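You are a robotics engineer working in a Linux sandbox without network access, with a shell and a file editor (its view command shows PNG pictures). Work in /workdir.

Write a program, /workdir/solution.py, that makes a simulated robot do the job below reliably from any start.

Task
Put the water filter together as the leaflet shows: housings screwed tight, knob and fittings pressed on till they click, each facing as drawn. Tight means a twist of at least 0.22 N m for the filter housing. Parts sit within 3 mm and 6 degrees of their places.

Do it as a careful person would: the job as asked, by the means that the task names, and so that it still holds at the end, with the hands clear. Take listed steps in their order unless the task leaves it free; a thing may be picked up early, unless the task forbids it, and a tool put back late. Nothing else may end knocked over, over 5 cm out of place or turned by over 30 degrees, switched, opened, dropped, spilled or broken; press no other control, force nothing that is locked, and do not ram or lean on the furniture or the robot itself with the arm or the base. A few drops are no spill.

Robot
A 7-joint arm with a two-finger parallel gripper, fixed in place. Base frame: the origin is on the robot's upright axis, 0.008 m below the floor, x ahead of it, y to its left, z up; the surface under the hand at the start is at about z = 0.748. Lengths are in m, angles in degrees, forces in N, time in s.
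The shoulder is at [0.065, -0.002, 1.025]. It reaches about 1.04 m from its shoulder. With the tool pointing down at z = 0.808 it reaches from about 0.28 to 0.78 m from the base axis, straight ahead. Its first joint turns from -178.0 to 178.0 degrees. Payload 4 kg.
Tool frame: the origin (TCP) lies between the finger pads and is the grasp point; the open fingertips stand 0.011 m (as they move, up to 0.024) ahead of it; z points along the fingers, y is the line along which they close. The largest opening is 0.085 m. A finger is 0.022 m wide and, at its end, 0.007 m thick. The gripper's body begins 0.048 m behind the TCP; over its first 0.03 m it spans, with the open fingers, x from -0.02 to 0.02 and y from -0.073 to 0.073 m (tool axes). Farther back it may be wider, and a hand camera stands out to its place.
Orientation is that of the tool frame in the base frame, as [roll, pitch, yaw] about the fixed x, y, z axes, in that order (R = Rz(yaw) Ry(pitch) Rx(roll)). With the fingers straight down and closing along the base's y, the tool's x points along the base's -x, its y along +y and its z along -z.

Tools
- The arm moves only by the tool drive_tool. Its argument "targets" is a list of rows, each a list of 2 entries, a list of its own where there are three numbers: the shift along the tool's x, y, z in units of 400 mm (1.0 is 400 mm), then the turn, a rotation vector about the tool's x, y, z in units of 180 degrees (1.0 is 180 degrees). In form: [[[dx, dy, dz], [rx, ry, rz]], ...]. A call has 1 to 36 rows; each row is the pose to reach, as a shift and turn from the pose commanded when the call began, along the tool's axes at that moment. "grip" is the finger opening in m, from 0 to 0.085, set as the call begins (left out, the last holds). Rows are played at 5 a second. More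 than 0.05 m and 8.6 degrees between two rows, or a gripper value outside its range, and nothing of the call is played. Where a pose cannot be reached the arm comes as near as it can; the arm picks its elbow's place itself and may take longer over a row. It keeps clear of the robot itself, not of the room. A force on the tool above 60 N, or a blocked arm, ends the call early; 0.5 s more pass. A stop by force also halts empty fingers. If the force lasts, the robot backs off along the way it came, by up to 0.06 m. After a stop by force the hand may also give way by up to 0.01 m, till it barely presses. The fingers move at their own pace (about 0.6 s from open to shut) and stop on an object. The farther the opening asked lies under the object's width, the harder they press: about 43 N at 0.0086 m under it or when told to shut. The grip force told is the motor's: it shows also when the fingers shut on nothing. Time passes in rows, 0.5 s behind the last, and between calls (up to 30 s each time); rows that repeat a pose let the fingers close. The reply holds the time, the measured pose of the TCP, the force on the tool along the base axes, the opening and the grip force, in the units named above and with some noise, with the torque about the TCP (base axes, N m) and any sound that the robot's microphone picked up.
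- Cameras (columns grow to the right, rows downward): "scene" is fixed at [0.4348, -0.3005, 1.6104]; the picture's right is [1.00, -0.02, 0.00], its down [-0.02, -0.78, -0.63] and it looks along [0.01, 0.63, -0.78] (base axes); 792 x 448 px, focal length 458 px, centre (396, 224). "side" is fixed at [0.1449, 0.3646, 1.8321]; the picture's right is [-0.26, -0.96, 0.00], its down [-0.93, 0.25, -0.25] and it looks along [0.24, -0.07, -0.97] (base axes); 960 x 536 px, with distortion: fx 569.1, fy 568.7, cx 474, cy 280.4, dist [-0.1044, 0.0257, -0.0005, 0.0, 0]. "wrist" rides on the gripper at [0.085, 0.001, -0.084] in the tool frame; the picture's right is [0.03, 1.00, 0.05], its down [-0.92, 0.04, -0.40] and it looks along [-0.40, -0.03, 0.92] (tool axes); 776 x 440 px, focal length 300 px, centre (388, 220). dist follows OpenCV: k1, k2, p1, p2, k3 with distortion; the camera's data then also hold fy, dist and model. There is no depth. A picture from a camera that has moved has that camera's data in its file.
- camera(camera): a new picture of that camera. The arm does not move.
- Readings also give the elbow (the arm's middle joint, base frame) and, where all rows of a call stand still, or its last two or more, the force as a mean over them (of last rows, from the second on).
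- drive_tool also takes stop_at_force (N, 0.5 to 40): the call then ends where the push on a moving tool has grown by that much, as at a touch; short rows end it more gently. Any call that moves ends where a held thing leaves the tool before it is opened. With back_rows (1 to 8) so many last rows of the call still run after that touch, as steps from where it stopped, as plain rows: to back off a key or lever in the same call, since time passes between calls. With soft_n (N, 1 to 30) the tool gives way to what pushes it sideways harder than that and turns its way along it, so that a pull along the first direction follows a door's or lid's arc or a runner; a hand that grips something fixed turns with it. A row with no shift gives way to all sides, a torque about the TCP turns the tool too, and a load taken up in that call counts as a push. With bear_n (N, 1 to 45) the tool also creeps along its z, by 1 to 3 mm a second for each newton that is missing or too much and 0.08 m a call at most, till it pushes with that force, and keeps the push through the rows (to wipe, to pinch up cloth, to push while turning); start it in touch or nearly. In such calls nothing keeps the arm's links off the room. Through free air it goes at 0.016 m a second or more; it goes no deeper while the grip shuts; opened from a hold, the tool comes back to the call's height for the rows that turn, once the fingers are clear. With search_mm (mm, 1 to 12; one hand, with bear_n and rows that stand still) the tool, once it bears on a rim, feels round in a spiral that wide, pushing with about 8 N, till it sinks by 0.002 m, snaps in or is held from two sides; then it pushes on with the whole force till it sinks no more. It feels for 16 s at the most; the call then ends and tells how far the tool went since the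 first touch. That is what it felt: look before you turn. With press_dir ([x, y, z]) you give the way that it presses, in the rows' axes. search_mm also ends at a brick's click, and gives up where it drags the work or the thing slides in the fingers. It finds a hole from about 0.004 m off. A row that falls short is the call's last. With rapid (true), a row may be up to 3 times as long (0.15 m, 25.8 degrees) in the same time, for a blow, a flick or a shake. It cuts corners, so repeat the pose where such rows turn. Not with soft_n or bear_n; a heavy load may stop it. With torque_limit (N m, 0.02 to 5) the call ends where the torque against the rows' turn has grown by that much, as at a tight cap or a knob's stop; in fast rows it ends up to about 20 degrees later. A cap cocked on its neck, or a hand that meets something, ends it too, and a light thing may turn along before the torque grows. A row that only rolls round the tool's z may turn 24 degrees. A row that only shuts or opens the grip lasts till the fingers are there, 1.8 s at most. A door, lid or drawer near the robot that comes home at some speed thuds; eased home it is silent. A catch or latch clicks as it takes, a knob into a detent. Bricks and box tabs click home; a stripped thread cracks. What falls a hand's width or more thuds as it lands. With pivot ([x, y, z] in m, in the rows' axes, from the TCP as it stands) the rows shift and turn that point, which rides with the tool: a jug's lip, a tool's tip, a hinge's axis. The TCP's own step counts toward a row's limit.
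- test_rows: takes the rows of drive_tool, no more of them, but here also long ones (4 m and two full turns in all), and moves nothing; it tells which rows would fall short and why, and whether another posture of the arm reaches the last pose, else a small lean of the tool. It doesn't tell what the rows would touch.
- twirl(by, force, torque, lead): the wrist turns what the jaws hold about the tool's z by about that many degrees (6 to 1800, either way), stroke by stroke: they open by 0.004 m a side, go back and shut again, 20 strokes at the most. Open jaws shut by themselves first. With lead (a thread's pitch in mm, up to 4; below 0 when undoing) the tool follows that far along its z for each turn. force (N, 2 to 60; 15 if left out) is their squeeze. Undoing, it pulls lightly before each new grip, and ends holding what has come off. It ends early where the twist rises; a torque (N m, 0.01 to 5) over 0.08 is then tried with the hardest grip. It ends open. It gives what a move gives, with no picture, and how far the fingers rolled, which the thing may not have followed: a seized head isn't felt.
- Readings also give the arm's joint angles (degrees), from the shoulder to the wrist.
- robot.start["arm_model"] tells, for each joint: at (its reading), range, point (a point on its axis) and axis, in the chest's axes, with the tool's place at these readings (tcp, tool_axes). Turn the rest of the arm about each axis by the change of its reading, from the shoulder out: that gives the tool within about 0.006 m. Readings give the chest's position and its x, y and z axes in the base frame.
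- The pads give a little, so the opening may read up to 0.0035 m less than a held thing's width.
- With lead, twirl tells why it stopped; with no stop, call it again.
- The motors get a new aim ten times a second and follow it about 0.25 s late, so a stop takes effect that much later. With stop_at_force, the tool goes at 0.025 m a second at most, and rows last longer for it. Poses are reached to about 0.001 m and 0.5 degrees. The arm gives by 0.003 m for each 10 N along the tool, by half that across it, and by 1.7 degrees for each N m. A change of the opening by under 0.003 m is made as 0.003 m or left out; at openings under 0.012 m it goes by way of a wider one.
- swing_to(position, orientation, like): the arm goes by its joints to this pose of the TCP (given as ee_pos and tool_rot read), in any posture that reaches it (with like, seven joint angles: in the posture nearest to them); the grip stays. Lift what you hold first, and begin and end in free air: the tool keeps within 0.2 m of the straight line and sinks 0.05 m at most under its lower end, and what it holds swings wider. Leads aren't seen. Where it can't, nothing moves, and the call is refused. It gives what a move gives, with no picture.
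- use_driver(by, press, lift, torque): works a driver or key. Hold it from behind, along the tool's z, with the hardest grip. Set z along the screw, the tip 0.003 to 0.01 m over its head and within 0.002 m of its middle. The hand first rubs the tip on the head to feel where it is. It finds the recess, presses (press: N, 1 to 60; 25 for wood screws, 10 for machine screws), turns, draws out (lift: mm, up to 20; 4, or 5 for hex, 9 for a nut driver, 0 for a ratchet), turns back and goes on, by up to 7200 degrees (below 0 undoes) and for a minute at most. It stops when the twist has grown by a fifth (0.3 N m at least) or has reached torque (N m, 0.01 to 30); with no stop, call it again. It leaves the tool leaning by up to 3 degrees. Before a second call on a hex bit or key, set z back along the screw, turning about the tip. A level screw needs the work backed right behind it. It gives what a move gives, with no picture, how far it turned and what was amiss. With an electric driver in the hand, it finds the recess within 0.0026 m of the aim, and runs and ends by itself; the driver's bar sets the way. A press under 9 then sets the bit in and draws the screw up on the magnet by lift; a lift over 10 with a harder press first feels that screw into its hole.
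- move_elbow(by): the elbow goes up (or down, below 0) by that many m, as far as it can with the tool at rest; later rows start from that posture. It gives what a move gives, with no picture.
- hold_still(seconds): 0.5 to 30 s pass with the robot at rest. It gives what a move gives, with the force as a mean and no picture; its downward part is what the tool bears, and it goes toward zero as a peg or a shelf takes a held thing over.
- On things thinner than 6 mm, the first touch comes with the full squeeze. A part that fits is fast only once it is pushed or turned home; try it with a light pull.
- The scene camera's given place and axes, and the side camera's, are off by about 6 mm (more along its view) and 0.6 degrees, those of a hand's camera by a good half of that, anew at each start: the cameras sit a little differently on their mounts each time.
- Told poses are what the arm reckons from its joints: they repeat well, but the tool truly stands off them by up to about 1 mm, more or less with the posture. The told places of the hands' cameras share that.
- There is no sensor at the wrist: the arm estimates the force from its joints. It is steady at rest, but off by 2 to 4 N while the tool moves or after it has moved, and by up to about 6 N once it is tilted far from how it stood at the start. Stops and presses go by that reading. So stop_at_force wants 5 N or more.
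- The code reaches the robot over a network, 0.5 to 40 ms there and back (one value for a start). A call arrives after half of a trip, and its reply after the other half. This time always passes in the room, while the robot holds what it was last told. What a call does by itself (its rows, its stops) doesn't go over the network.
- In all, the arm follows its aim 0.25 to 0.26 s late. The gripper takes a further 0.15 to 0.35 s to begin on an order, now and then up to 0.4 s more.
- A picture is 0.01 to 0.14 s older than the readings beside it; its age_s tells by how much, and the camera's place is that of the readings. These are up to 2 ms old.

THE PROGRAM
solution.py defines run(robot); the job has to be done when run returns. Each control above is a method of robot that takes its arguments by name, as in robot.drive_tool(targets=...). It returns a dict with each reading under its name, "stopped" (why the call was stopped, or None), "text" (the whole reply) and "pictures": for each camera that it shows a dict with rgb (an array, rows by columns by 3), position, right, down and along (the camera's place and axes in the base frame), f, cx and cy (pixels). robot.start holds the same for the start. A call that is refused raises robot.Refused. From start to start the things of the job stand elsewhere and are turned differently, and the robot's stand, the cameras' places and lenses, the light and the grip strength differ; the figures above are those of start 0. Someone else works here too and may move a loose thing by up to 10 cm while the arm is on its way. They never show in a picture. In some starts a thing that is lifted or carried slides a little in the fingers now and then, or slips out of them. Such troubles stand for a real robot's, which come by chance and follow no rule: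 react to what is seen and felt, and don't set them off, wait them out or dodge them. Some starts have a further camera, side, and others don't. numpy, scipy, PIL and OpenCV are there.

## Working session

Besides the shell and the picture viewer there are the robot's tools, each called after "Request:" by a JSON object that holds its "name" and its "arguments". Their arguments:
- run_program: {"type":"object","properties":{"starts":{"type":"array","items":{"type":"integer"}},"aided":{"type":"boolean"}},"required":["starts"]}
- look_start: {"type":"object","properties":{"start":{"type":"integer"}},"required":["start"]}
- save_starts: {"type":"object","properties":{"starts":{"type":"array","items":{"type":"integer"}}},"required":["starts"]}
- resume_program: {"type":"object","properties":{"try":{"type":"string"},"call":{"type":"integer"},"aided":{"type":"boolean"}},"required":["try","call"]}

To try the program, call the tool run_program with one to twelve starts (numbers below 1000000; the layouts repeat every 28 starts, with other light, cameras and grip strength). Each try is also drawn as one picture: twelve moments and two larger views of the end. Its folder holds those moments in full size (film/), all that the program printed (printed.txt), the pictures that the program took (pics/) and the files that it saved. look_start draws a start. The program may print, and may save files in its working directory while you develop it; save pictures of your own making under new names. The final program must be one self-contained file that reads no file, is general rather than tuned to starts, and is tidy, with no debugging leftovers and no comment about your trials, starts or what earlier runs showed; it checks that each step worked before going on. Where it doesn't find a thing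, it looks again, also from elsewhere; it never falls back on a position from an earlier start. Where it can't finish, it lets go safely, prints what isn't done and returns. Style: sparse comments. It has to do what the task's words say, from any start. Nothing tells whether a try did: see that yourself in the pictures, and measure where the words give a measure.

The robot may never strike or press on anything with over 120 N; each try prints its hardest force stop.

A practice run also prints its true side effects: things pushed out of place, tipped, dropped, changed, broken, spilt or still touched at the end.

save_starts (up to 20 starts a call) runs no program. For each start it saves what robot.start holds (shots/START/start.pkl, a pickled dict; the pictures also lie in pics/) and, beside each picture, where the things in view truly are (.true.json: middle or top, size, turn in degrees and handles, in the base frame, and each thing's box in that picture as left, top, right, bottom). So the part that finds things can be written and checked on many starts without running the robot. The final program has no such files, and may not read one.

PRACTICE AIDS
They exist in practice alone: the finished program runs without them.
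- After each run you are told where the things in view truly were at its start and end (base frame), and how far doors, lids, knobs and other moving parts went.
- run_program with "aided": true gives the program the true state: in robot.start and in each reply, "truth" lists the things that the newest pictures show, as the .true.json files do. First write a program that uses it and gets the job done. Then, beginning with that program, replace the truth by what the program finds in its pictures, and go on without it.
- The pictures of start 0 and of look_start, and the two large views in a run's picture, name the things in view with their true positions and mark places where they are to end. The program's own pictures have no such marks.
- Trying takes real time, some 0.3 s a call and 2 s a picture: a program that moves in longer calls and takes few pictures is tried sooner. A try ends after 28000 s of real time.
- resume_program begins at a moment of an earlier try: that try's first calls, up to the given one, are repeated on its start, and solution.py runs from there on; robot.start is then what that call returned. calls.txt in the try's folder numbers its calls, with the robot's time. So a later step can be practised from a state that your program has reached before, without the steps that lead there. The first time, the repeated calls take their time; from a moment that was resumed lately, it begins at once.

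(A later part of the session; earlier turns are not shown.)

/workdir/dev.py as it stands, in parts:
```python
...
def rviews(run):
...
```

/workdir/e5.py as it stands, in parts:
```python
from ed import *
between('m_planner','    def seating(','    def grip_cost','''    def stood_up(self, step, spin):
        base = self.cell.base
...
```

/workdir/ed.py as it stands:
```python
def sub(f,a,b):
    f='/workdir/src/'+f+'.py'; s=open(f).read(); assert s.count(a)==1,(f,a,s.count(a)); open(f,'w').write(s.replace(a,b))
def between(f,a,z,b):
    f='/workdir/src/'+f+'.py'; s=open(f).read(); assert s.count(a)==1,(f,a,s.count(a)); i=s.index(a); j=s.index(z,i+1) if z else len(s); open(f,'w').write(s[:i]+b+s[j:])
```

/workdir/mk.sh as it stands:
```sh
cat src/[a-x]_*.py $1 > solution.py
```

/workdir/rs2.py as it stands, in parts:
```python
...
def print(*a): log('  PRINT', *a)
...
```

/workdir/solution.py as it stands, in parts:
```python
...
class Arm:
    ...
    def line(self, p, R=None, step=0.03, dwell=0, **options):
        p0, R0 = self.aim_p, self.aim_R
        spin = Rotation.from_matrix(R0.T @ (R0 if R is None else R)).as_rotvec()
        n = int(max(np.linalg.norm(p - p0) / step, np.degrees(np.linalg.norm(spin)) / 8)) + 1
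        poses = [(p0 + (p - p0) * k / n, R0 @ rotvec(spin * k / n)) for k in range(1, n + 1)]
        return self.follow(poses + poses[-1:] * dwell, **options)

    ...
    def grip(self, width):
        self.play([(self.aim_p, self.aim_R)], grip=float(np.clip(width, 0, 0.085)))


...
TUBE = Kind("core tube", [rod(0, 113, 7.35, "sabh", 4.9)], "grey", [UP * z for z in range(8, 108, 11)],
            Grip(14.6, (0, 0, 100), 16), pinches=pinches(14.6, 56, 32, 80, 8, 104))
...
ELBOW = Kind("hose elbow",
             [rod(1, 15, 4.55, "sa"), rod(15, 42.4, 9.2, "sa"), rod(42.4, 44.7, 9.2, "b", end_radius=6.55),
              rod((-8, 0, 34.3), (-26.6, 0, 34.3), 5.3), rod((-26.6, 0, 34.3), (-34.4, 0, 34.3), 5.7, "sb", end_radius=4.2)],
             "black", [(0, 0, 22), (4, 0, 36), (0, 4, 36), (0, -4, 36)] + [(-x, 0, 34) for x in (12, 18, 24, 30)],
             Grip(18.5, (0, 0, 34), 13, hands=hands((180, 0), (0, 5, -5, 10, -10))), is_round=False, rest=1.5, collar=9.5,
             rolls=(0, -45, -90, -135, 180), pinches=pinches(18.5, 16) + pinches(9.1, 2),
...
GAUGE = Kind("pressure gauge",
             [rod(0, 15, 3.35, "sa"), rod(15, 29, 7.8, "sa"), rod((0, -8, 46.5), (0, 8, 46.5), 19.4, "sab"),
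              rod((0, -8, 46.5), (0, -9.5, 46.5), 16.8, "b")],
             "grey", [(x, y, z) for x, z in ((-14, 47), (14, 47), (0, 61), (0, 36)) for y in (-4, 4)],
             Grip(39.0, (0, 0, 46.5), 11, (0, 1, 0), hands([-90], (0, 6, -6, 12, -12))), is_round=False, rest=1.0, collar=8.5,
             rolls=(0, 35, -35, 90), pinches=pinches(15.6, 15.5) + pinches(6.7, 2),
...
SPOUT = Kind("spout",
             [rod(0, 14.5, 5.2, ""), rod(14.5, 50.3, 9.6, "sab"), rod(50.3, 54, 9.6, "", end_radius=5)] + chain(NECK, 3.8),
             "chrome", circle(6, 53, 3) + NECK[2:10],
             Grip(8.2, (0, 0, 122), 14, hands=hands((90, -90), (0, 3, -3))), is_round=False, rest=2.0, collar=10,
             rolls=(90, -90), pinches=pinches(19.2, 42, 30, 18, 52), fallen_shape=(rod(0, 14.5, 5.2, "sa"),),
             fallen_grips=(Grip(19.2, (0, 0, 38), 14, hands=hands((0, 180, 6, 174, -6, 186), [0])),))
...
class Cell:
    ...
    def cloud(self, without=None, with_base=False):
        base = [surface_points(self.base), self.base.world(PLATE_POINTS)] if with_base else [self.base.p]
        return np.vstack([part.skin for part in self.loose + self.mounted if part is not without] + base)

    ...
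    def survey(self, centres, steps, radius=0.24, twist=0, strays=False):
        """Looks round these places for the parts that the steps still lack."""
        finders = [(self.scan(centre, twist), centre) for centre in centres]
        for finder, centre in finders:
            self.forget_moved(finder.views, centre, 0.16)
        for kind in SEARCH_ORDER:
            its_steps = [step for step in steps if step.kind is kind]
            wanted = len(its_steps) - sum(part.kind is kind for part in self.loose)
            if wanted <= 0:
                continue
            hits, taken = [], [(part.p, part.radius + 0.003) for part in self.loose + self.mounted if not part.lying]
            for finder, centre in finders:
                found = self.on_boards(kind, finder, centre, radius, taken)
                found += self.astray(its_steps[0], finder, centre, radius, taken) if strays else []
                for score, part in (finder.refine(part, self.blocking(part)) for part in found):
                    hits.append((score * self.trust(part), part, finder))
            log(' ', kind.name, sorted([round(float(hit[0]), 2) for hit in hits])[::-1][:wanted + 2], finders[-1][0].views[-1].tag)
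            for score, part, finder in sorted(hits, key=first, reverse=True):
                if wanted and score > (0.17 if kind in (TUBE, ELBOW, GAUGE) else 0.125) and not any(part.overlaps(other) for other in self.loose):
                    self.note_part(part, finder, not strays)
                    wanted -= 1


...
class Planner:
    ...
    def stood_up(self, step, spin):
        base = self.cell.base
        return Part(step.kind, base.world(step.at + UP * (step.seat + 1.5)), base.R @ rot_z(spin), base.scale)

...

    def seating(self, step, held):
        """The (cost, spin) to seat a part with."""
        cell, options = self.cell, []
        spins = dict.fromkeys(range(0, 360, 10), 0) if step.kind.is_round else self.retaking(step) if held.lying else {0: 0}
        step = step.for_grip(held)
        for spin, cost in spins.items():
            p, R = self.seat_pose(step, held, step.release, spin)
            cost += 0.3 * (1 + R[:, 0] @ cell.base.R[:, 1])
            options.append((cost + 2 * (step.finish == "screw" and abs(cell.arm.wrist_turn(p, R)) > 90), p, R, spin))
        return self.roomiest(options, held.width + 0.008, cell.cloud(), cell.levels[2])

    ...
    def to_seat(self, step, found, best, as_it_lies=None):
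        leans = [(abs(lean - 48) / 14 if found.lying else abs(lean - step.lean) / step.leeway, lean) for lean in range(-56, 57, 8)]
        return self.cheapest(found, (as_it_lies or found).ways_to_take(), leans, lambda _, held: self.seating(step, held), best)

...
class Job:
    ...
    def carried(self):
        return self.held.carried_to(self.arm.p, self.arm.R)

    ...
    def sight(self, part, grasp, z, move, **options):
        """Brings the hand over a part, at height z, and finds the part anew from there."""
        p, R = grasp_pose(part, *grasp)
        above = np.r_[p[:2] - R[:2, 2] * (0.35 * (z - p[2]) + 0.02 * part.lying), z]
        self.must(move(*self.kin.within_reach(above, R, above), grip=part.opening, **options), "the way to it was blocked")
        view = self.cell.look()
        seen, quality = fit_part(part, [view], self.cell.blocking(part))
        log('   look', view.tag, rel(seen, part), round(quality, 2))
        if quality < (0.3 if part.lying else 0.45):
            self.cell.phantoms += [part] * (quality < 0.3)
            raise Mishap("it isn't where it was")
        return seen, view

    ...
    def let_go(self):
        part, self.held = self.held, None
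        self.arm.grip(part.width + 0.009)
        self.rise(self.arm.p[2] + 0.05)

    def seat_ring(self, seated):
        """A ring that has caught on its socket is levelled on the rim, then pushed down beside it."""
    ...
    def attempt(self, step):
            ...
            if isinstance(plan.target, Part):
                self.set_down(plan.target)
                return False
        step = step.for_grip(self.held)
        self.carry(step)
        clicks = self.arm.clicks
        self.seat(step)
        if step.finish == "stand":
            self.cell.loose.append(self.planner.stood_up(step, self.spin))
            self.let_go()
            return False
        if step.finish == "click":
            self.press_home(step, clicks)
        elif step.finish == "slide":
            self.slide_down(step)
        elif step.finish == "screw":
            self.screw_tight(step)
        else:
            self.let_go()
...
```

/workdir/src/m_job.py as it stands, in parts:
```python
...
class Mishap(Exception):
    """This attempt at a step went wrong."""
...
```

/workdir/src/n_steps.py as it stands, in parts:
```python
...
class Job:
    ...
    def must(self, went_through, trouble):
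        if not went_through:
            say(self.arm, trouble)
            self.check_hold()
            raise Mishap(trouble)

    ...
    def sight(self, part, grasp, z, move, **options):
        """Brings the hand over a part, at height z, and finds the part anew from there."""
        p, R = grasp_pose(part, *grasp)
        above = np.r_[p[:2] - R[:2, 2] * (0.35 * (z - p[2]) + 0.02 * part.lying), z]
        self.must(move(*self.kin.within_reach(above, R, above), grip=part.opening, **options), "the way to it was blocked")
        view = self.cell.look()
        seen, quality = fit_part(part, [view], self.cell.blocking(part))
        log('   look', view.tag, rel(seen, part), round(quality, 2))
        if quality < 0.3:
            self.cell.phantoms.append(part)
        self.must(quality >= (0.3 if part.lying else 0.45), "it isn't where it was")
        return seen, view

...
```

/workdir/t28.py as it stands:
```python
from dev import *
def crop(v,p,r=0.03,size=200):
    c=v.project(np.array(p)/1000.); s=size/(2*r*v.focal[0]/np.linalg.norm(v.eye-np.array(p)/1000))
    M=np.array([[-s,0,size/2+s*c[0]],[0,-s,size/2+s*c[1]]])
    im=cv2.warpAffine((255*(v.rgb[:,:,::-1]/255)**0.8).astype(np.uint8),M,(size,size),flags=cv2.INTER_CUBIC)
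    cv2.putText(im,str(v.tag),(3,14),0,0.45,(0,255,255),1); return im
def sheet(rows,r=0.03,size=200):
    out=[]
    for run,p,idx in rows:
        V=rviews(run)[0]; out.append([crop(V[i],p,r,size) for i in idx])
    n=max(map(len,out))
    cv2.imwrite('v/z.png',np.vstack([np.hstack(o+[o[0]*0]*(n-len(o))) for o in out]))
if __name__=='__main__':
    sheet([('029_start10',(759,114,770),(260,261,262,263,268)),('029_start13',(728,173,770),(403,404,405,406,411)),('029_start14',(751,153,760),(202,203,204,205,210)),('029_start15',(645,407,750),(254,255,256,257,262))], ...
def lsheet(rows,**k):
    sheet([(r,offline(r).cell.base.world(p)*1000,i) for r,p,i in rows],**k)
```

Request:
{"name": "resume_program", "arguments": {"try": "030_start19", "call": 781}}

```text
start 19: the program crashed; ended at 1757 s after 103 calls; force stops 0; side effects: none; picture: runs/035_start19/film.png
truly, at the start (base frame, m): filter base middle [0.374, 0.447, 0.769], turned -30.0 degrees; sealing ring middle [0.163, 0.795, 0.771], turned -110.0 degrees; core tube middle [0.091, 0.726, 0.818], turned 136.0 degrees; white sediment cartridge middle [0.021, 0.628, 0.813], turned -92.0 degrees; sealing ring middle [0.228, 0.747, 0.771], turned 50.0 degrees; core tube middle [0.173, 0.663, 0.818], turned 6.0 degrees; black carbon cartridge middle [0.092, 0.603, 0.813], turned -125.0 degrees; sealing ring middle [0.288, 0.694, 0.771], turned -138.0 degrees; core tube middle [0.205, 0.603, 0.818], turned -67.0 degrees; orange ceramic cartridge middle [0.146, 0.551, 0.813], turned 120.0 degrees; valve core middle [0.612, 0.253, 0.781], turned 59.0 degrees; filter housing middle [0.497, 0.167, 0.82], turned -150.0 degrees; filter housing middle [0.568, 0.15, 0.82], turned -136.0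 degrees; filter housing middle [0.647, 0.117, 0.82], turned 47.0 degrees; hose elbow middle [0.603, 0.352, 0.786], turned -28.0 degrees; pressure gauge middle [0.548, 0.254, 0.795], turned 126.0 degrees
truly, at the end (base frame, m): filter base middle [0.375, 0.448, 0.769], turned -31.0 degrees; sealing ring middle [0.389, 0.473, 0.777], turned 109.0 degrees; core tube middle [0.46, 0.43, 0.831], turned -16.0 degrees; white sediment cartridge middle [0.319, 0.515, 0.826], turned -3.0 degrees; sealing ring middle [0.459, 0.43, 0.777], turned -155.0 degrees; core tube middle [0.32, 0.515, 0.831], turned 174.0 degrees; black carbon cartridge middle [0.389, 0.473, 0.826], turned 93.0 degrees; sealing ring middle [0.319, 0.516, 0.777], turned 81.0 degrees; core tube middle [0.39, 0.472, 0.831], turned -167.0 degrees; orange ceramic cartridge middle [0.46, 0.43, 0.826], turned -2.0 degrees; filter housing middle [0.319, 0.515, 0.837], turned -30.0 degrees; filter housing middle [0.39, 0.472, 0.837], turned 161.0 degrees; filter housing middle [0.46, 0.43, 0.837], turned -27.0 degrees; hose elbow middle [0.603, 0.352, 0.786], turned -28.0 degrees; pressure gauge middle [0.319, 0.435, 0.81], turned -32.0 degrees; swan-neck spout middle [0.527, 0.378, 0.786], turned -94.0 degrees
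Traceback (most recent call last):
  File "solution.py", line 1952, in run
    _run2(robot)
    ~~~~~^^^^^^^
  File "solution.py", line 1927, in run
    _run(r)
    ~~~~^^^
  File "solution.py", line 1883, in run
    Job(robot).run()
    ~~~~~~~~~~~~~~^^
  File "solution.py", line 1871, in run
    self.assemble(step)
    ~~~~~~~~~~~~~^^^^^^
  File "solution.py", line 1979, in assemble
    try: _asm0(self, step)
         ~~~~~^^^^^^^^^^^^
  File "solution.py", line 1850, in assemble
    if self.attempt(step):
       ~~~~~~~~~~~~^^^^^^
  File "solution.py", line 1825, in attempt
    self.fetch(plan)
    ~~~~~~~~~~^^^^^^
  File "solution.py", line 1505, in fetch
    part, view = self.sight(part, grasp, part.skin[:, 2].max() + 0.04, arm.line, stop_at_force=14)
                 ~~~~~~~~~~^^^^^^^^^^^^^^^^^^^^^^^^^^^^^^^^^^^^^^^^^^^^^^^^^^^^^^^^^^^^^^^^^^^^^^^
  File "solution.py", line 1493, in sight
    self.cell.phantoms += [part] * (quality < 0.3)
                          ~~~~~~~^~~~~~~~~~~~~~~~~
TypeError: can't multiply sequence by non-int of type 'numpy.bool'
```

```bash
cd /workdir && python - <<'E'
from ed import *
sub('n_steps','''        if quality < (0.3 if part.lying else 0.45):
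            self.cell.phantoms += [part] * (quality < 0.3)
            raise Mishap("it isn't where it was")
''','''        if quality < 0.3:
            self.cell.phantoms.append(part)
        self.must(quality >= (0.3 if part.lying else 0.45), "it isn't where it was")
''')
E
grep -n '\] \* (' src/*.py | cut -c1-150; tail -19 runs/035_start19/log.txt | cut -c1-130; python -c "
from t28 import *
n=len(rviews('035_start19')[0])-1
lsheet([('035_start19',(110,-40,60),range(n-4,n+1))],r=0.12,size=220)"
```

```text
src/d_parts.py:143:        return [(0, self)] + [(4, self.with_grip(ELBOW.fallen_grips[0]))] * (self.kind is ELBOW)
src/e_plan.py:36:    p = part.grip_point - R[:, 2] * (reach - (part.grip.depth + part.grip.slope * abs(np.sin(np.radians(lean)))) / 1000)
src/n_steps.py:63:        above = np.r_[p[:2] - R[:2, 2] * (0.35 * (z - p[2]) + 0.02 * part.lying), z]
refused [0.43882605 0.34144136 0.96080421] [  29.00608082   16.69332211    0.          129.43230511 -114.23314361
   23.89190323  -42.90178878]
     held -0.2,-0.4,-0.2/-0.0,0.5,-0.3 0.85 1.2,-0.5,-2.5/-9.7,3.2,-8.8 0.86
   base 17 [ 0.1 -0.2] -0.0 0.91 [ -53.7 -151.5]
     held 0.3,-0.0,-0.0/-0.1,0.3,-0.1 0.85 0.1,-0.0,0.5/-0.0,0.4,-0.1 0.85
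   base 18 [-0.4 -0. ] -0.0 0.89 [ -38.9 -143.8]
   down [0. 0.] 33.4 e 0.9 1.0 0.8 F 1.3 4.3 1.1 w 19.6 37.7
   direct inf
   clutter [0.072 0.068 0.062 0.058 0.061 0.054 0.065 0.057 0.067 0.06  0.066 0.062
 0.064 0.063 0.064 0.061 0.067 0.059]
   later [23 23 23 23 23 23 23 23 23 23 23 23 23 23 23 23 23 23 23 23 23 23 23 23]
  MISHAP it can't be gripped where it is 868
  PRINT spout: it can't be gripped where it is
  spout [0.15, 0.15, 0.15] 26
     (271,812,760.7 y65 t90.9)
   direct 1.87
   plan 1.87 (186, 48, 0) (0, 0, 38) 0 (271,812,760.7 y65 t90.9) 90
   look 27 -1.3,1.3,0.0/0.0,0.0,-0.1 0.32
   look 28 -3.0,-0.1,-0.0/-0.0,-0.1,5.6 0.27
```

View /workdir/v/z.png

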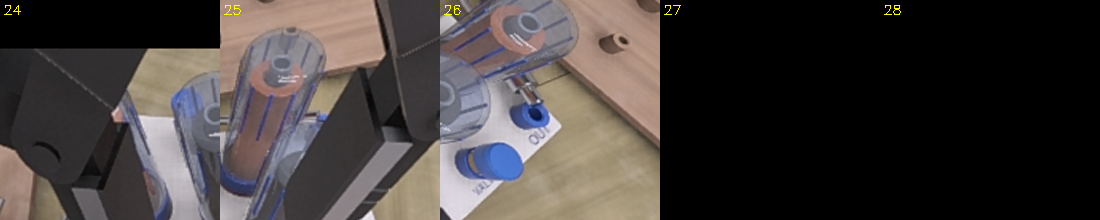

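```bash
cd /workdir && python - <<'E'
from ed import *
sub('m_planner','def seating(self, step, held):','def seating(self, step, held, found=None):')
sub('m_planner','held.width + 0.008, cell.cloud(), cell','held.width + 0.008, cell.cloud(found), cell')
sub('m_planner','self.seating(step, held), best)','self.seating(step, held, found), best)')
sub('m_job','(0.17 if kind in (TUBE, ELBOW, GAUGE) else 0.125)','(0.17 if part.lying or kind in (TUBE, ELBOW, GAUGE) else 0.12)')
sub('n_steps','''        self.arm.grip(part.width + 0.009)
''','''        self.arm.grip(part.width + 0.009)
        if part.lying and part.kind is SPOUT:
            self.arm.line(self.arm.aim_p - self.arm.aim_R[:, 2] * 0.06, step=0.015)     # out from under its neck
''')
sub('n_steps','''self.planner.stood_up(step, self.spin))
''','''self.planner.stood_up(step, self.spin))
            self.last_seen = self.carried.p
''')
E
python rs2.py 030_start17:663 030_start20:810 030_start19:781 fz.py; cat > chk.py <<'E'
# undefined / unused names
import ast,builtins,sys,symtable,re
s=open('solution.py').read(); top=symtable.symtable(s,'s','exec'); defined={x.get_name() for x in top.get_symbols() if x.is_assigned() or x.is_imported()}|set(dir(builtins))
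def walk(t):
    for x in t.get_symbols():
        if x.is_global() and x.is_referenced() and x.get_name() not in defined: print('undefined',t.get_name(),x.get_name())
    for c in t.get_children(): walk(c)
walk(top)
if len(sys.argv)>1:
    T=ast.parse(s)
    for f in ast.walk(T):
        if isinstance(f,ast.FunctionDef):
            st={n.id for n in ast.walk(f) if isinstance(n,ast.Name) and isinstance(n.ctx,ast.Store)}|{a.arg for a in f.args.args}; ld={n.id for n in ast.walk(f) if isinstance(n,ast.Name) and isinstance(n.ctx,ast.Load)}
            if st-ld-{'_','self'}: print('unused in',f.name,st-ld-{'_','self'})
    names={n.name for n in ast.walk(T) if isinstance(n,(ast.FunctionDef,ast.ClassDef))}|{n.attr for n in ast.walk(T) if isinstance(n,ast.Attribute) and isinstance(n.ctx,ast.Store)}|(defined-set(dir(builtins)))
    print('once:',[n for n in names if len(re.findall(r'\b'+n+r'\b',s))<2])
E
python chk.py
```

```text
undefined __init__ START
undefined restore FIRST
undefined restore PEG_POINTS
undefined lambda BLOB
```

Request:
{"name": "resume_program", "arguments": {"try": "030_start19", "call": 781}}

```text
start 19: the program ran to its end; ended at 2050 s after 271 calls; force stops 0; side effects: none; picture: runs/036_start19/film.png
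truly, at the start (base frame, m): filter base middle [0.374, 0.447, 0.769], turned -30.0 degrees; sealing ring middle [0.163, 0.795, 0.771], turned -110.0 degrees; core tube middle [0.091, 0.726, 0.818], turned 136.0 degrees; white sediment cartridge middle [0.021, 0.628, 0.813], turned -92.0 degrees; sealing ring middle [0.228, 0.747, 0.771], turned 50.0 degrees; core tube middle [0.173, 0.663, 0.818], turned 6.0 degrees; black carbon cartridge middle [0.092, 0.603, 0.813], turned -125.0 degrees; sealing ring middle [0.288, 0.694, 0.771], turned -138.0 degrees; core tube middle [0.205, 0.603, 0.818], turned -67.0 degrees; orange ceramic cartridge middle [0.146, 0.551, 0.813], turned 120.0 degrees; valve core middle [0.612, 0.253, 0.781], turned 59.0 degrees; filter housing middle [0.497, 0.167, 0.82], turned -150.0 degrees; filter housing middle [0.568, 0.15, 0.82], turned -136.0 degrees; filter housing middle [0.647, 0.117, 0.82], turned 47.0 degrees; hose elbow middle [0.603, 0.352, 0.786], turned -28.0 degrees; pressure gauge middle [0.548, 0.254, 0.795], turned 126.0 degrees
truly, at the end (base frame, m): filter base middle [0.375, 0.448, 0.769], turned -31.0 degrees; sealing ring middle [0.389, 0.473, 0.777], turned 109.0 degrees; core tube middle [0.46, 0.43, 0.831], turned -16.0 degrees; white sediment cartridge middle [0.319, 0.514, 0.826], turned -3.0 degrees; sealing ring middle [0.459, 0.43, 0.777], turned -154.0 degrees; core tube middle [0.32, 0.515, 0.831], turned 174.0 degrees; black carbon cartridge middle [0.389, 0.473, 0.826], turned 93.0 degrees; sealing ring middle [0.319, 0.516, 0.777], turned 81.0 degrees; core tube middle [0.39, 0.472, 0.831], turned -167.0 degrees; orange ceramic cartridge middle [0.46, 0.43, 0.826], turned -1.0 degrees; valve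 core middle [0.389, 0.392, 0.796], turned -56.0 degrees; filter housing middle [0.32, 0.515, 0.837], turned -30.0 degrees; filter housing middle [0.39, 0.472, 0.837], turned 161.0 degrees; filter housing middle [0.46, 0.43, 0.837], turned -27.0 degrees; hose elbow middle [0.249, 0.477, 0.799], turned -32.0 degrees; pressure gauge middle [0.319, 0.435, 0.81], turned -32.0 degrees
```

```bash
cd /workdir && python loc.py 036_start19 . 14; python rep.py 036; grep FAIL runs/036*/log.txt
```

```text
spout 1449.5 call 782 
 spo[.33,.33,.32]4 (403,-45,28 t96) plan3.62/90A L9=.65 L10=.61 w19.2 set-1.5 
 spo[.34,.34,.33]14 (42,180,10 t91) plan0.7/48 L15=.72 L16=.47 w19.6.. plan0.74/0 L21=.65 L22=.7 w8.4. 
hose elbow 1701.0 call 893 plan5.19/24 L26=.86 L27=.77 w43.6 !dropped908 
 hos[.4,.4,.3]31 (224,-2,22 t92) plan5.1/90A L36=.84 L37=.84 w18.0 set-2.5 
 hos[.41,.41,.36]41 (-12,162,11 t101) plan5.24/90A L46=.75 L47=.77 w9.2 set-2.1 
 hos[.5,.5,.35]51 (110,162,10 t91) plan2.17/48 L52=.91 L53=.88 w44.0. plan3.62/32 L56=.84 L57=.72 w18.4.
## 036_start19  
spo@782 d3 F27c look0.47 [25 -0.2,0.2,-2.1/0.2,0.1,2.6 0.78] refused; elb@893 d2 F28c sq0.8 HEARD heard: thud 905 !dropped 908
```

Request:
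{"name": "resume_program", "arguments": {"try": "030_start17", "call": 663}}

```text
start 17: the program ran to its end; ended at 4172 s after 1298 calls; force stops 0; side effects: wf valve was dropped, not set down; picture: runs/037_start17/film.png
truly, at the start (base frame, m): filter base middle [0.32, 0.49, 0.758], turned -42.0 degrees; sealing ring middle [0.066, 0.812, 0.76], turned -141.0 degrees; core tube middle [-0.006, 0.694, 0.809], turned -88.0 degrees; white sediment cartridge middle [0.019, 0.589, 0.803], turned 95.0 degrees; sealing ring middle [0.136, 0.766, 0.76], turned -126.0 degrees; core tube middle [0.058, 0.653, 0.809], turned 143.0 degrees; black carbon cartridge middle [-0.06, 0.618, 0.803], turned -150.0 degrees; sealing ring middle [0.216, 0.722, 0.76], turned -122.0 degrees; core tube middle [0.14, 0.606, 0.809], turned -94.0 degrees; orange ceramic cartridge middle [0.084, 0.555, 0.803], turned -49.0 degrees; valve core middle [0.596, 0.348, 0.77], turned -49.0 degrees; filter housing middle [0.449, 0.31, 0.81], turned 122.0 degrees; filter housing middle [0.493, 0.252, 0.81], turned -141.0 degrees; filter housing middle [0.561, 0.2, 0.81], turned 38.0 degrees; hose elbow middle [0.614, 0.443, 0.775], turned -50.0 degrees; pressure gauge middle [0.546, 0.388, 0.786], turned -50.0 degrees
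truly, at the end (base frame, m): filter base middle [0.32, 0.491, 0.758], turned -42.0 degrees; sealing ring middle [0.403, 0.456, 0.766], turned -132.0 degrees; core tube middle [0.403, 0.456, 0.823], turned -41.0 degrees; white sediment cartridge middle [0.275, 0.57, 0.817], turned -179.0 degrees; sealing ring middle [0.275, 0.57, 0.766], turned -75.0 degrees; core tube middle [0.339, 0.513, 0.823], turned -58.0 degrees; black carbon cartridge middle [0.339, 0.513, 0.817], turned -11.0 degrees; sealing ring middle [0.339, 0.513, 0.766], turned -82.0 degrees; core tube middle [0.275, 0.57, 0.823], turned 65.0 degrees; orange ceramic cartridge middle [0.403, 0.455, 0.817], turned 110.0 degrees; valve core middle [0.569, 0.38, 0.76], turned -141.0 degrees; filter housing middle [0.275, 0.57, 0.829], turned -147.0 degrees; filter housing middle [0.339, 0.513, 0.829], turned 27.0 degrees; filter housing middle [0.403, 0.456, 0.829], turned -167.0 degrees; hose elbow middle [0.196, 0.544, 0.789], turned -41.0 degrees; pressure gauge middle [0.259, 0.488, 0.8], turned -42.0 degrees
```

Request:
{"name": "resume_program", "arguments": {"try": "030_start20", "call": 810}}

```text
start 20: the program ran to its end; ended at 3242 s after 666 calls; force stops 0; side effects: none; picture: runs/038_start20/film.png
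truly, at the start (base frame, m): filter base middle [0.429, 0.376, 0.758], turned -38.0 degrees; sealing ring middle [0.304, 0.792, 0.76], turned -148.0 degrees; core tube middle [0.182, 0.734, 0.81], turned -166.0 degrees; white sediment cartridge middle [0.183, 0.598, 0.805], turned 78.0 degrees; sealing ring middle [0.351, 0.711, 0.76], turned -126.0 degrees; core tube middle [0.233, 0.664, 0.81], turned 56.0 degrees; black carbon cartridge middle [0.204, 0.513, 0.805], turned -170.0 degrees; sealing ring middle [0.395, 0.642, 0.76], turned -130.0 degrees; core tube middle [0.274, 0.587, 0.81], turned 5.0 degrees; orange ceramic cartridge middle [0.149, 0.663, 0.805], turned -128.0 degrees; valve core middle [0.621, 0.152, 0.771], turned 151.0 degrees; filter housing middle [0.493, 0.136, 0.812], turned 78.0 degrees; filter housing middle [0.53, 0.066, 0.812], turned -158.0 degrees; filter housing middle [0.595, -0.015, 0.812], turned -51.0 degrees; hose elbow middle [0.675, 0.256, 0.776], turned -57.0 degrees; pressure gauge middle [0.599, 0.208, 0.787], turned -57.0 degrees
truly, at the end (base frame, m): filter base middle [0.431, 0.375, 0.758], turned -38.0 degrees; core tube middle [0.518, 0.345, 0.824], turned 17.0 degrees; white sediment cartridge middle [0.381, 0.453, 0.818], turned -160.0 degrees; core tube middle [0.381, 0.453, 0.824], turned -132.0 degrees; black carbon cartridge middle [0.449, 0.4, 0.818], turned 101.0 degrees; sealing ring middle [0.38, 0.453, 0.766], turned 20.0 degrees; core tube middle [0.449, 0.399, 0.824], turned -113.0 degrees; orange ceramic cartridge middle [0.517, 0.344, 0.818], turned 134.0 degrees; valve core middle [0.439, 0.314, 0.787], turned -93.0 degrees; filter housing middle [0.381, 0.453, 0.831], turned -9.0 degrees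; filter housing middle [0.449, 0.399, 0.831], turned -104.0 degrees; filter housing middle [0.518, 0.345, 0.831], turned -10.0 degrees; hose elbow middle [0.301, 0.422, 0.79], turned -40.0 degrees; pressure gauge middle [0.612, 0.467, 0.744], turned -165.0 degrees; swan-neck spout middle [0.622, 0.123, 0.758], turned -18.0 degrees; valve knob middle [0.439, 0.314, 0.804], turned 21.0 degrees
```

```bash
cd /workdir && python loc.py 037_start17 . 14; python loc.py 038_start20 . 14; grep FAIL runs/03[78]*/log.txt
```

```text
pressure gauge 1164.2 call 664 
 pre[.38,.38,.34]4 (153,203,16 t86) plan5.77/78A L9=.66 L10=.53 w16.3 set1.6 
 pre[.37,.37,.34]14 (-11,185,7 t75) plan1.06/48 L15=.7 L16=.68 w19.2......................... plan2.52/32 L22=.83 L23=.89 w40.3. 
spout 1419.6 call 817 plan0.6/0 L27=.67 L28=.78 w9.0 !dropped832 
 spo[.25,.25,.22]32 (409,75,26 t99) plan3.87/90A L37=.62 L38=.57 touch11.4 touch11.0 touch11.8 !it868 
 spo[.35,.35,.26]42 (405,73,34 t104) plan3.54/90A L47=.69 L48=.64 w19.8 set-2.5 
 spo[.27,.27,.27]52 (-58,227,10 t90) plan0.66/48 L53=.6 L54=.51 w20.5 !blocked948 set-0.4 
 spo[.25,.25,.24]64 (-56,230,11 t92) plan1.23/56 L65=.55 L66=.47 w20.5............................... !on1071 set-0.8 
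 spo[.26,.26,.25]81 (-59,226,12 t93) plan0.69/48 L82=.58 L83=.72 w20.5 !blocked1124 set0.1 
 spo[.26,.26,.24]93 (-58,228,9 t89) plan1.24/48 L94=.53 L95=.56 w20.5 !blocked1176 set-0.9 
 spo[.26,.26,.25]105 (-54,233,11 t91) plan0.66/48 L106=.53 L107=.51 w20.5 !blocked1227 set6.3 
 spo[.26,.26,.23]117 (-54,239,9 t89) plan0.64/48 L118=.52 L119=.53 w20.5............................... !on1349 set-2.0 
 spo[.26,.26,.24]133 (-56,239,9 t90) plan0.66/48 L134=.6 L135=.4 w20.5 !blocked1402 set-0.5 
 spo[.28,.28,.23]145 (-59,238,11 t92) plan0.67/48 L146=.51 L147=.51 w20.5 !blocked1453 set0.8 
 spo[.27,.27,.27]157 (-61,237,11 t92) plan0.71/48 L158=.65 L159=.46 w20.5 !blocked1505 set-0.4 
pressure gauge 1718.4 call 811 
 pre[.51,.5,.47]4 (189,55,13 t91) plan5.53/102A L9=.65 L10=.69 touch14.6 touch15.3 touch8.6 !it848 
 pre[.47,.47,.39]14 (188,55,12 t90) plan3.91/90A L19=.66 L20=.72 touch14.6 touch15.1 touch14.1 !it885 
 pre[.51,.51,.48]24 (189,56,13 t91) plan5.87/90A L29=.66 L30=.62 touch13.0 touch14.0 touch12.4 !it923 
 pre[.49,.49,.47]34 (189,56,13 t91) plan6.55/102A L39=.64 L40=.68 touch14.7 touch15.0 touch13.7 !it960 
 pre[.5,.5,.49]44 (187,57,14 t92) plan6.99/90A L49=.57 L50=.46 touch10.9 touch11.9 touch6.4 !it997 
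 pre[.46,.46,.46]54 (187,56,13 t92) plan5.2/78A L59=.62 L60=.52 touch12.1 touch14.9 touch9.9 !it1035 
 pre[.49,.49,.36]64 (185,57,11 t88) plan4.85/90A L69=.67 L70=.71 touch14.7 touch15.0 touch9.0 !it1073 
 pre[.46,.46,.38]74 (186,57,13 t92) plan5.23/-90A L79=.7 L80=.78 touch14.4 touch9.2 touch14.9 !it1113 
 pre[.49,.49,.39]84 (186,57,12 t91) plan6.08/102A L89=.7 L90=.67 touch14.4 touch15.3 touch8.6 !it1150 
 pre[.49,.49,.41]94 (186,57,12 t90) plan6.62/-90A L99=.72 L100=.75 touch14.5 touch9.1 touch15.1 !it1189 
 pre[.48,.48,.41]104 (186,57,13 t92) plan6.01/-78A L109=.74 L110=.82 touch12.6 touch10.6 touch15.0 !it1228 
 pre[.49,.49,.49]114 (186,57,12 t90) plan6.13/66A L119=.51 L120=.38 touch9.6 touch10.4 touch5.2 !it1265 
 pre[.48,.48,.43]124 (180,61,13 t91) plan6.16/90A L129=.64 L130=.69 touch7.5 touch12.7 w16.8 set4.7 
 pre[.57,.57,.55]134 (-8,157,13 t92) plan4.7/78A L139=.72 L140=.67 w16.8 set1.5 
runs/037_start17/log.txt:  FAILURE the spout couldn't be put on 1675
runs/037_start17/log.txt:  PRINT FAILURE the spout couldn't be put on
runs/038_start20/log.txt:  FAILURE the pressure gauge couldn't be put on 1350
runs/038_start20/log.txt:  PRINT FAILURE the pressure gauge couldn't be put on
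```

```bash
cd /workdir && ls && wc -l src/*.py && cat mk.sh && cat src/x_dbg.py
```

```text
chk.py
dev.py
e1.py
e2.py
e3.py
e4.py
e5.py
ed.py
fz.py
lg.sh
lg2.sh
loc.py
m.py
mk.sh
one.py
pics
rep.py
rp.py
rs.py
rs2.py
runs
sec.sh
shots
solution.py
src
src_v19
src_v29
start0
t1.py
t10.py
t11.py
t12.py
t13.py
t14.py
t15.py
t16.py
t17.py
t18.py
t19.py
t2.py
t20.py
t21.py
t22.py
t23.py
t24.py
t25.py
t26.py
t27.py
t28.py
t29.py
t29.sh
t3.py
t30.py
t31.py
t4.py
t5.py
t6.py
t7.py
t8.py
t9.py
tr.py
u.py
v
vb.py
z.py
  209 src/a_arm.py
  253 src/b_vision.py
   81 src/c_base.py
  438 src/d_parts.py
   55 src/e_plan.py
  207 src/m_job.py
  181 src/m_planner.py
  462 src/n_steps.py
   60 src/x_dbg.py
 1946 total
cat src/[a-x]_*.py $1 > solution.py

import pickle, time
_N = [0]
np.set_printoptions(suppress=True, legacy='1.25')
def log(*a):
    with open('log.txt', 'a') as f: f.write(' '.join(map(str, a)) + '\n')
def say(a, tag=''):
    r = a.reply
    skip = ('t:', 'ee_pos', 'tool_rot', 'force:', 'torque:', 'grip_width', 'finger_force', 'joint angles', 'elbow', 'chest', 'joints allow', 'mean force')
    extra = [l.replace('the force on the tool changed by as much as was asked','touch').split('; the commanded')[0][:150] for l in r['text'].split('\n') if not l.startswith(skip)]
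    log(tag, 'e', *((a.p - a.aim_p) * 1000).round(1), 'F', *r['force'], 'w', round(r['grip_width'] * 1000, 1), r['finger_force'], *extra)
def rel(a, b):
    return '%.1f,%.1f,%.1f/%.1f,%.1f,%.1f' % (*((a.p - b.p) * 1000), *Rotation.from_matrix(a.R @ b.R.T).as_rotvec(degrees=True))
def show(p):
    return '(%.0f,%.0f,%.1f y%d t%.1f)' % (*(p.p * 1000), bearing(p.R[:, 0]), np.degrees(np.arccos(min(1, p.R[2, 2]))))
def tru(c, part):
    n = {'white cartridge': 'white se', 'black cartridge': 'black ca', 'orange cartridge': 'orange c'}.get(part.kind.name, part.kind.name[:8])
    l = [t for t in _T[0] if t['name'][:8] == n]
    if l:
        t = min(l, key=lambda t: np.linalg.norm(np.array(t['centre'][:2]) - part.p[:2]))
        log('   truth', c.base.local(np.array(t['centre'])).round(1)[:2], 'yaw', round(wrap(t['yaw'] - bearing(c.base.R[:, 0])), 1), 'tilt', t['tilt'], ((np.array(t['foot_top_z']) - c.table) * 1000 / c.base.scale).round(1))
_T = [[]]; _C = [0]
def calls(job):
    with open('state%d.pkl' % _C[0], 'wb') as f:
        pack = lambda l: [(p.kind.name, p.p, p.R) for p in l]; c = job.cell
        pickle.dump(dict(last=job.last_seen, holders=c.holders, mount=c.mount, base=(c.base.p, c.base.R, c.base.scale), white=c.white, loose=pack(c.loose), fitted=pack(c.fitted), todo=[STEPS.index(s) for s in job.todo]), f)
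    return _C[0]
class Counting:
    def __init__(s, robot):
        s.r = robot; s.start = dict(robot.start); s.Refused = robot.Refused
        if 'START' in globals():
            import base64; s.start = pickle.loads(base64.b64decode(START)); s.start['pictures']['wrist']['rgb'] = np.zeros((440, 776, 3), np.uint8)
    def __getattr__(s, name):
        def call(**k):
            _C[0] += 1; out = getattr(s.r, name)(**k); _T[0] = out.get('truth') or _T[0]
            for l in out['text'].split('\n'):
                if 'heard' in l and 'snap' not in l: log('  HEARD', l, _C[0])
            return out
        return call
_run = run
def run(robot):
    r = Counting(robot)
    with open('start.pkl', 'wb') as f: pickle.dump(dict(r.start, pictures={'wrist': {k: v for k, v in r.start['pictures']['wrist'].items() if k != 'rgb'}}), f)
    _run(r)
_look = Cell.look
def look(self):
    v = _look(self); _N[0] += 1
    with open('hands.pkl', 'ab') as f: pickle.dump((v.hand, self.mount.copy(), self.base and (self.base.p, self.base.R, self.base.scale)), f)
    v.tag = _N[0]
    return v
Cell.look = look
def restore(job, blob):
    import base64
    s = pickle.loads(base64.b64decode(blob)); c = job.cell; K = {k.name: k for k in SEARCH_ORDER}
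    c.mount[:] = s['mount']; c.base = Body(PORT_SHAPES + SOCKET_SHAPES, *s['base']); c.table = c.base.p[2]; c.white = s['white']
    c.loose, c.fitted = ([Part(K[n], p, R, c.base.scale) for n, p, R in s[k]] for k in ('loose', 'fitted'))
    c.holders = s['holders'] if 'holders' in s else np.vstack([p.world(RAIL_POINTS if p.kind is RING else PEG_POINTS) for p in (Part(K[n], p, R, c.base.scale) for n, p, R in pickle.loads(base64.b64decode(FIRST))['loose'])])
    job.last_seen = s.get('last'); job.todo = job.todo[-s['todo']:] if isinstance(s['todo'], int) else [STEPS[i] for i in s['todo']]; a = job.arm; a.note(job.robot.hold_still(seconds=0.5)); a.aim_p, a.aim_R = a.p, a.R
def keep(tag, p):
    with open('keep.pkl', 'ab') as f: pickle.dump((tag, _N[0], p.kind.name, p.p, p.R), f)
```

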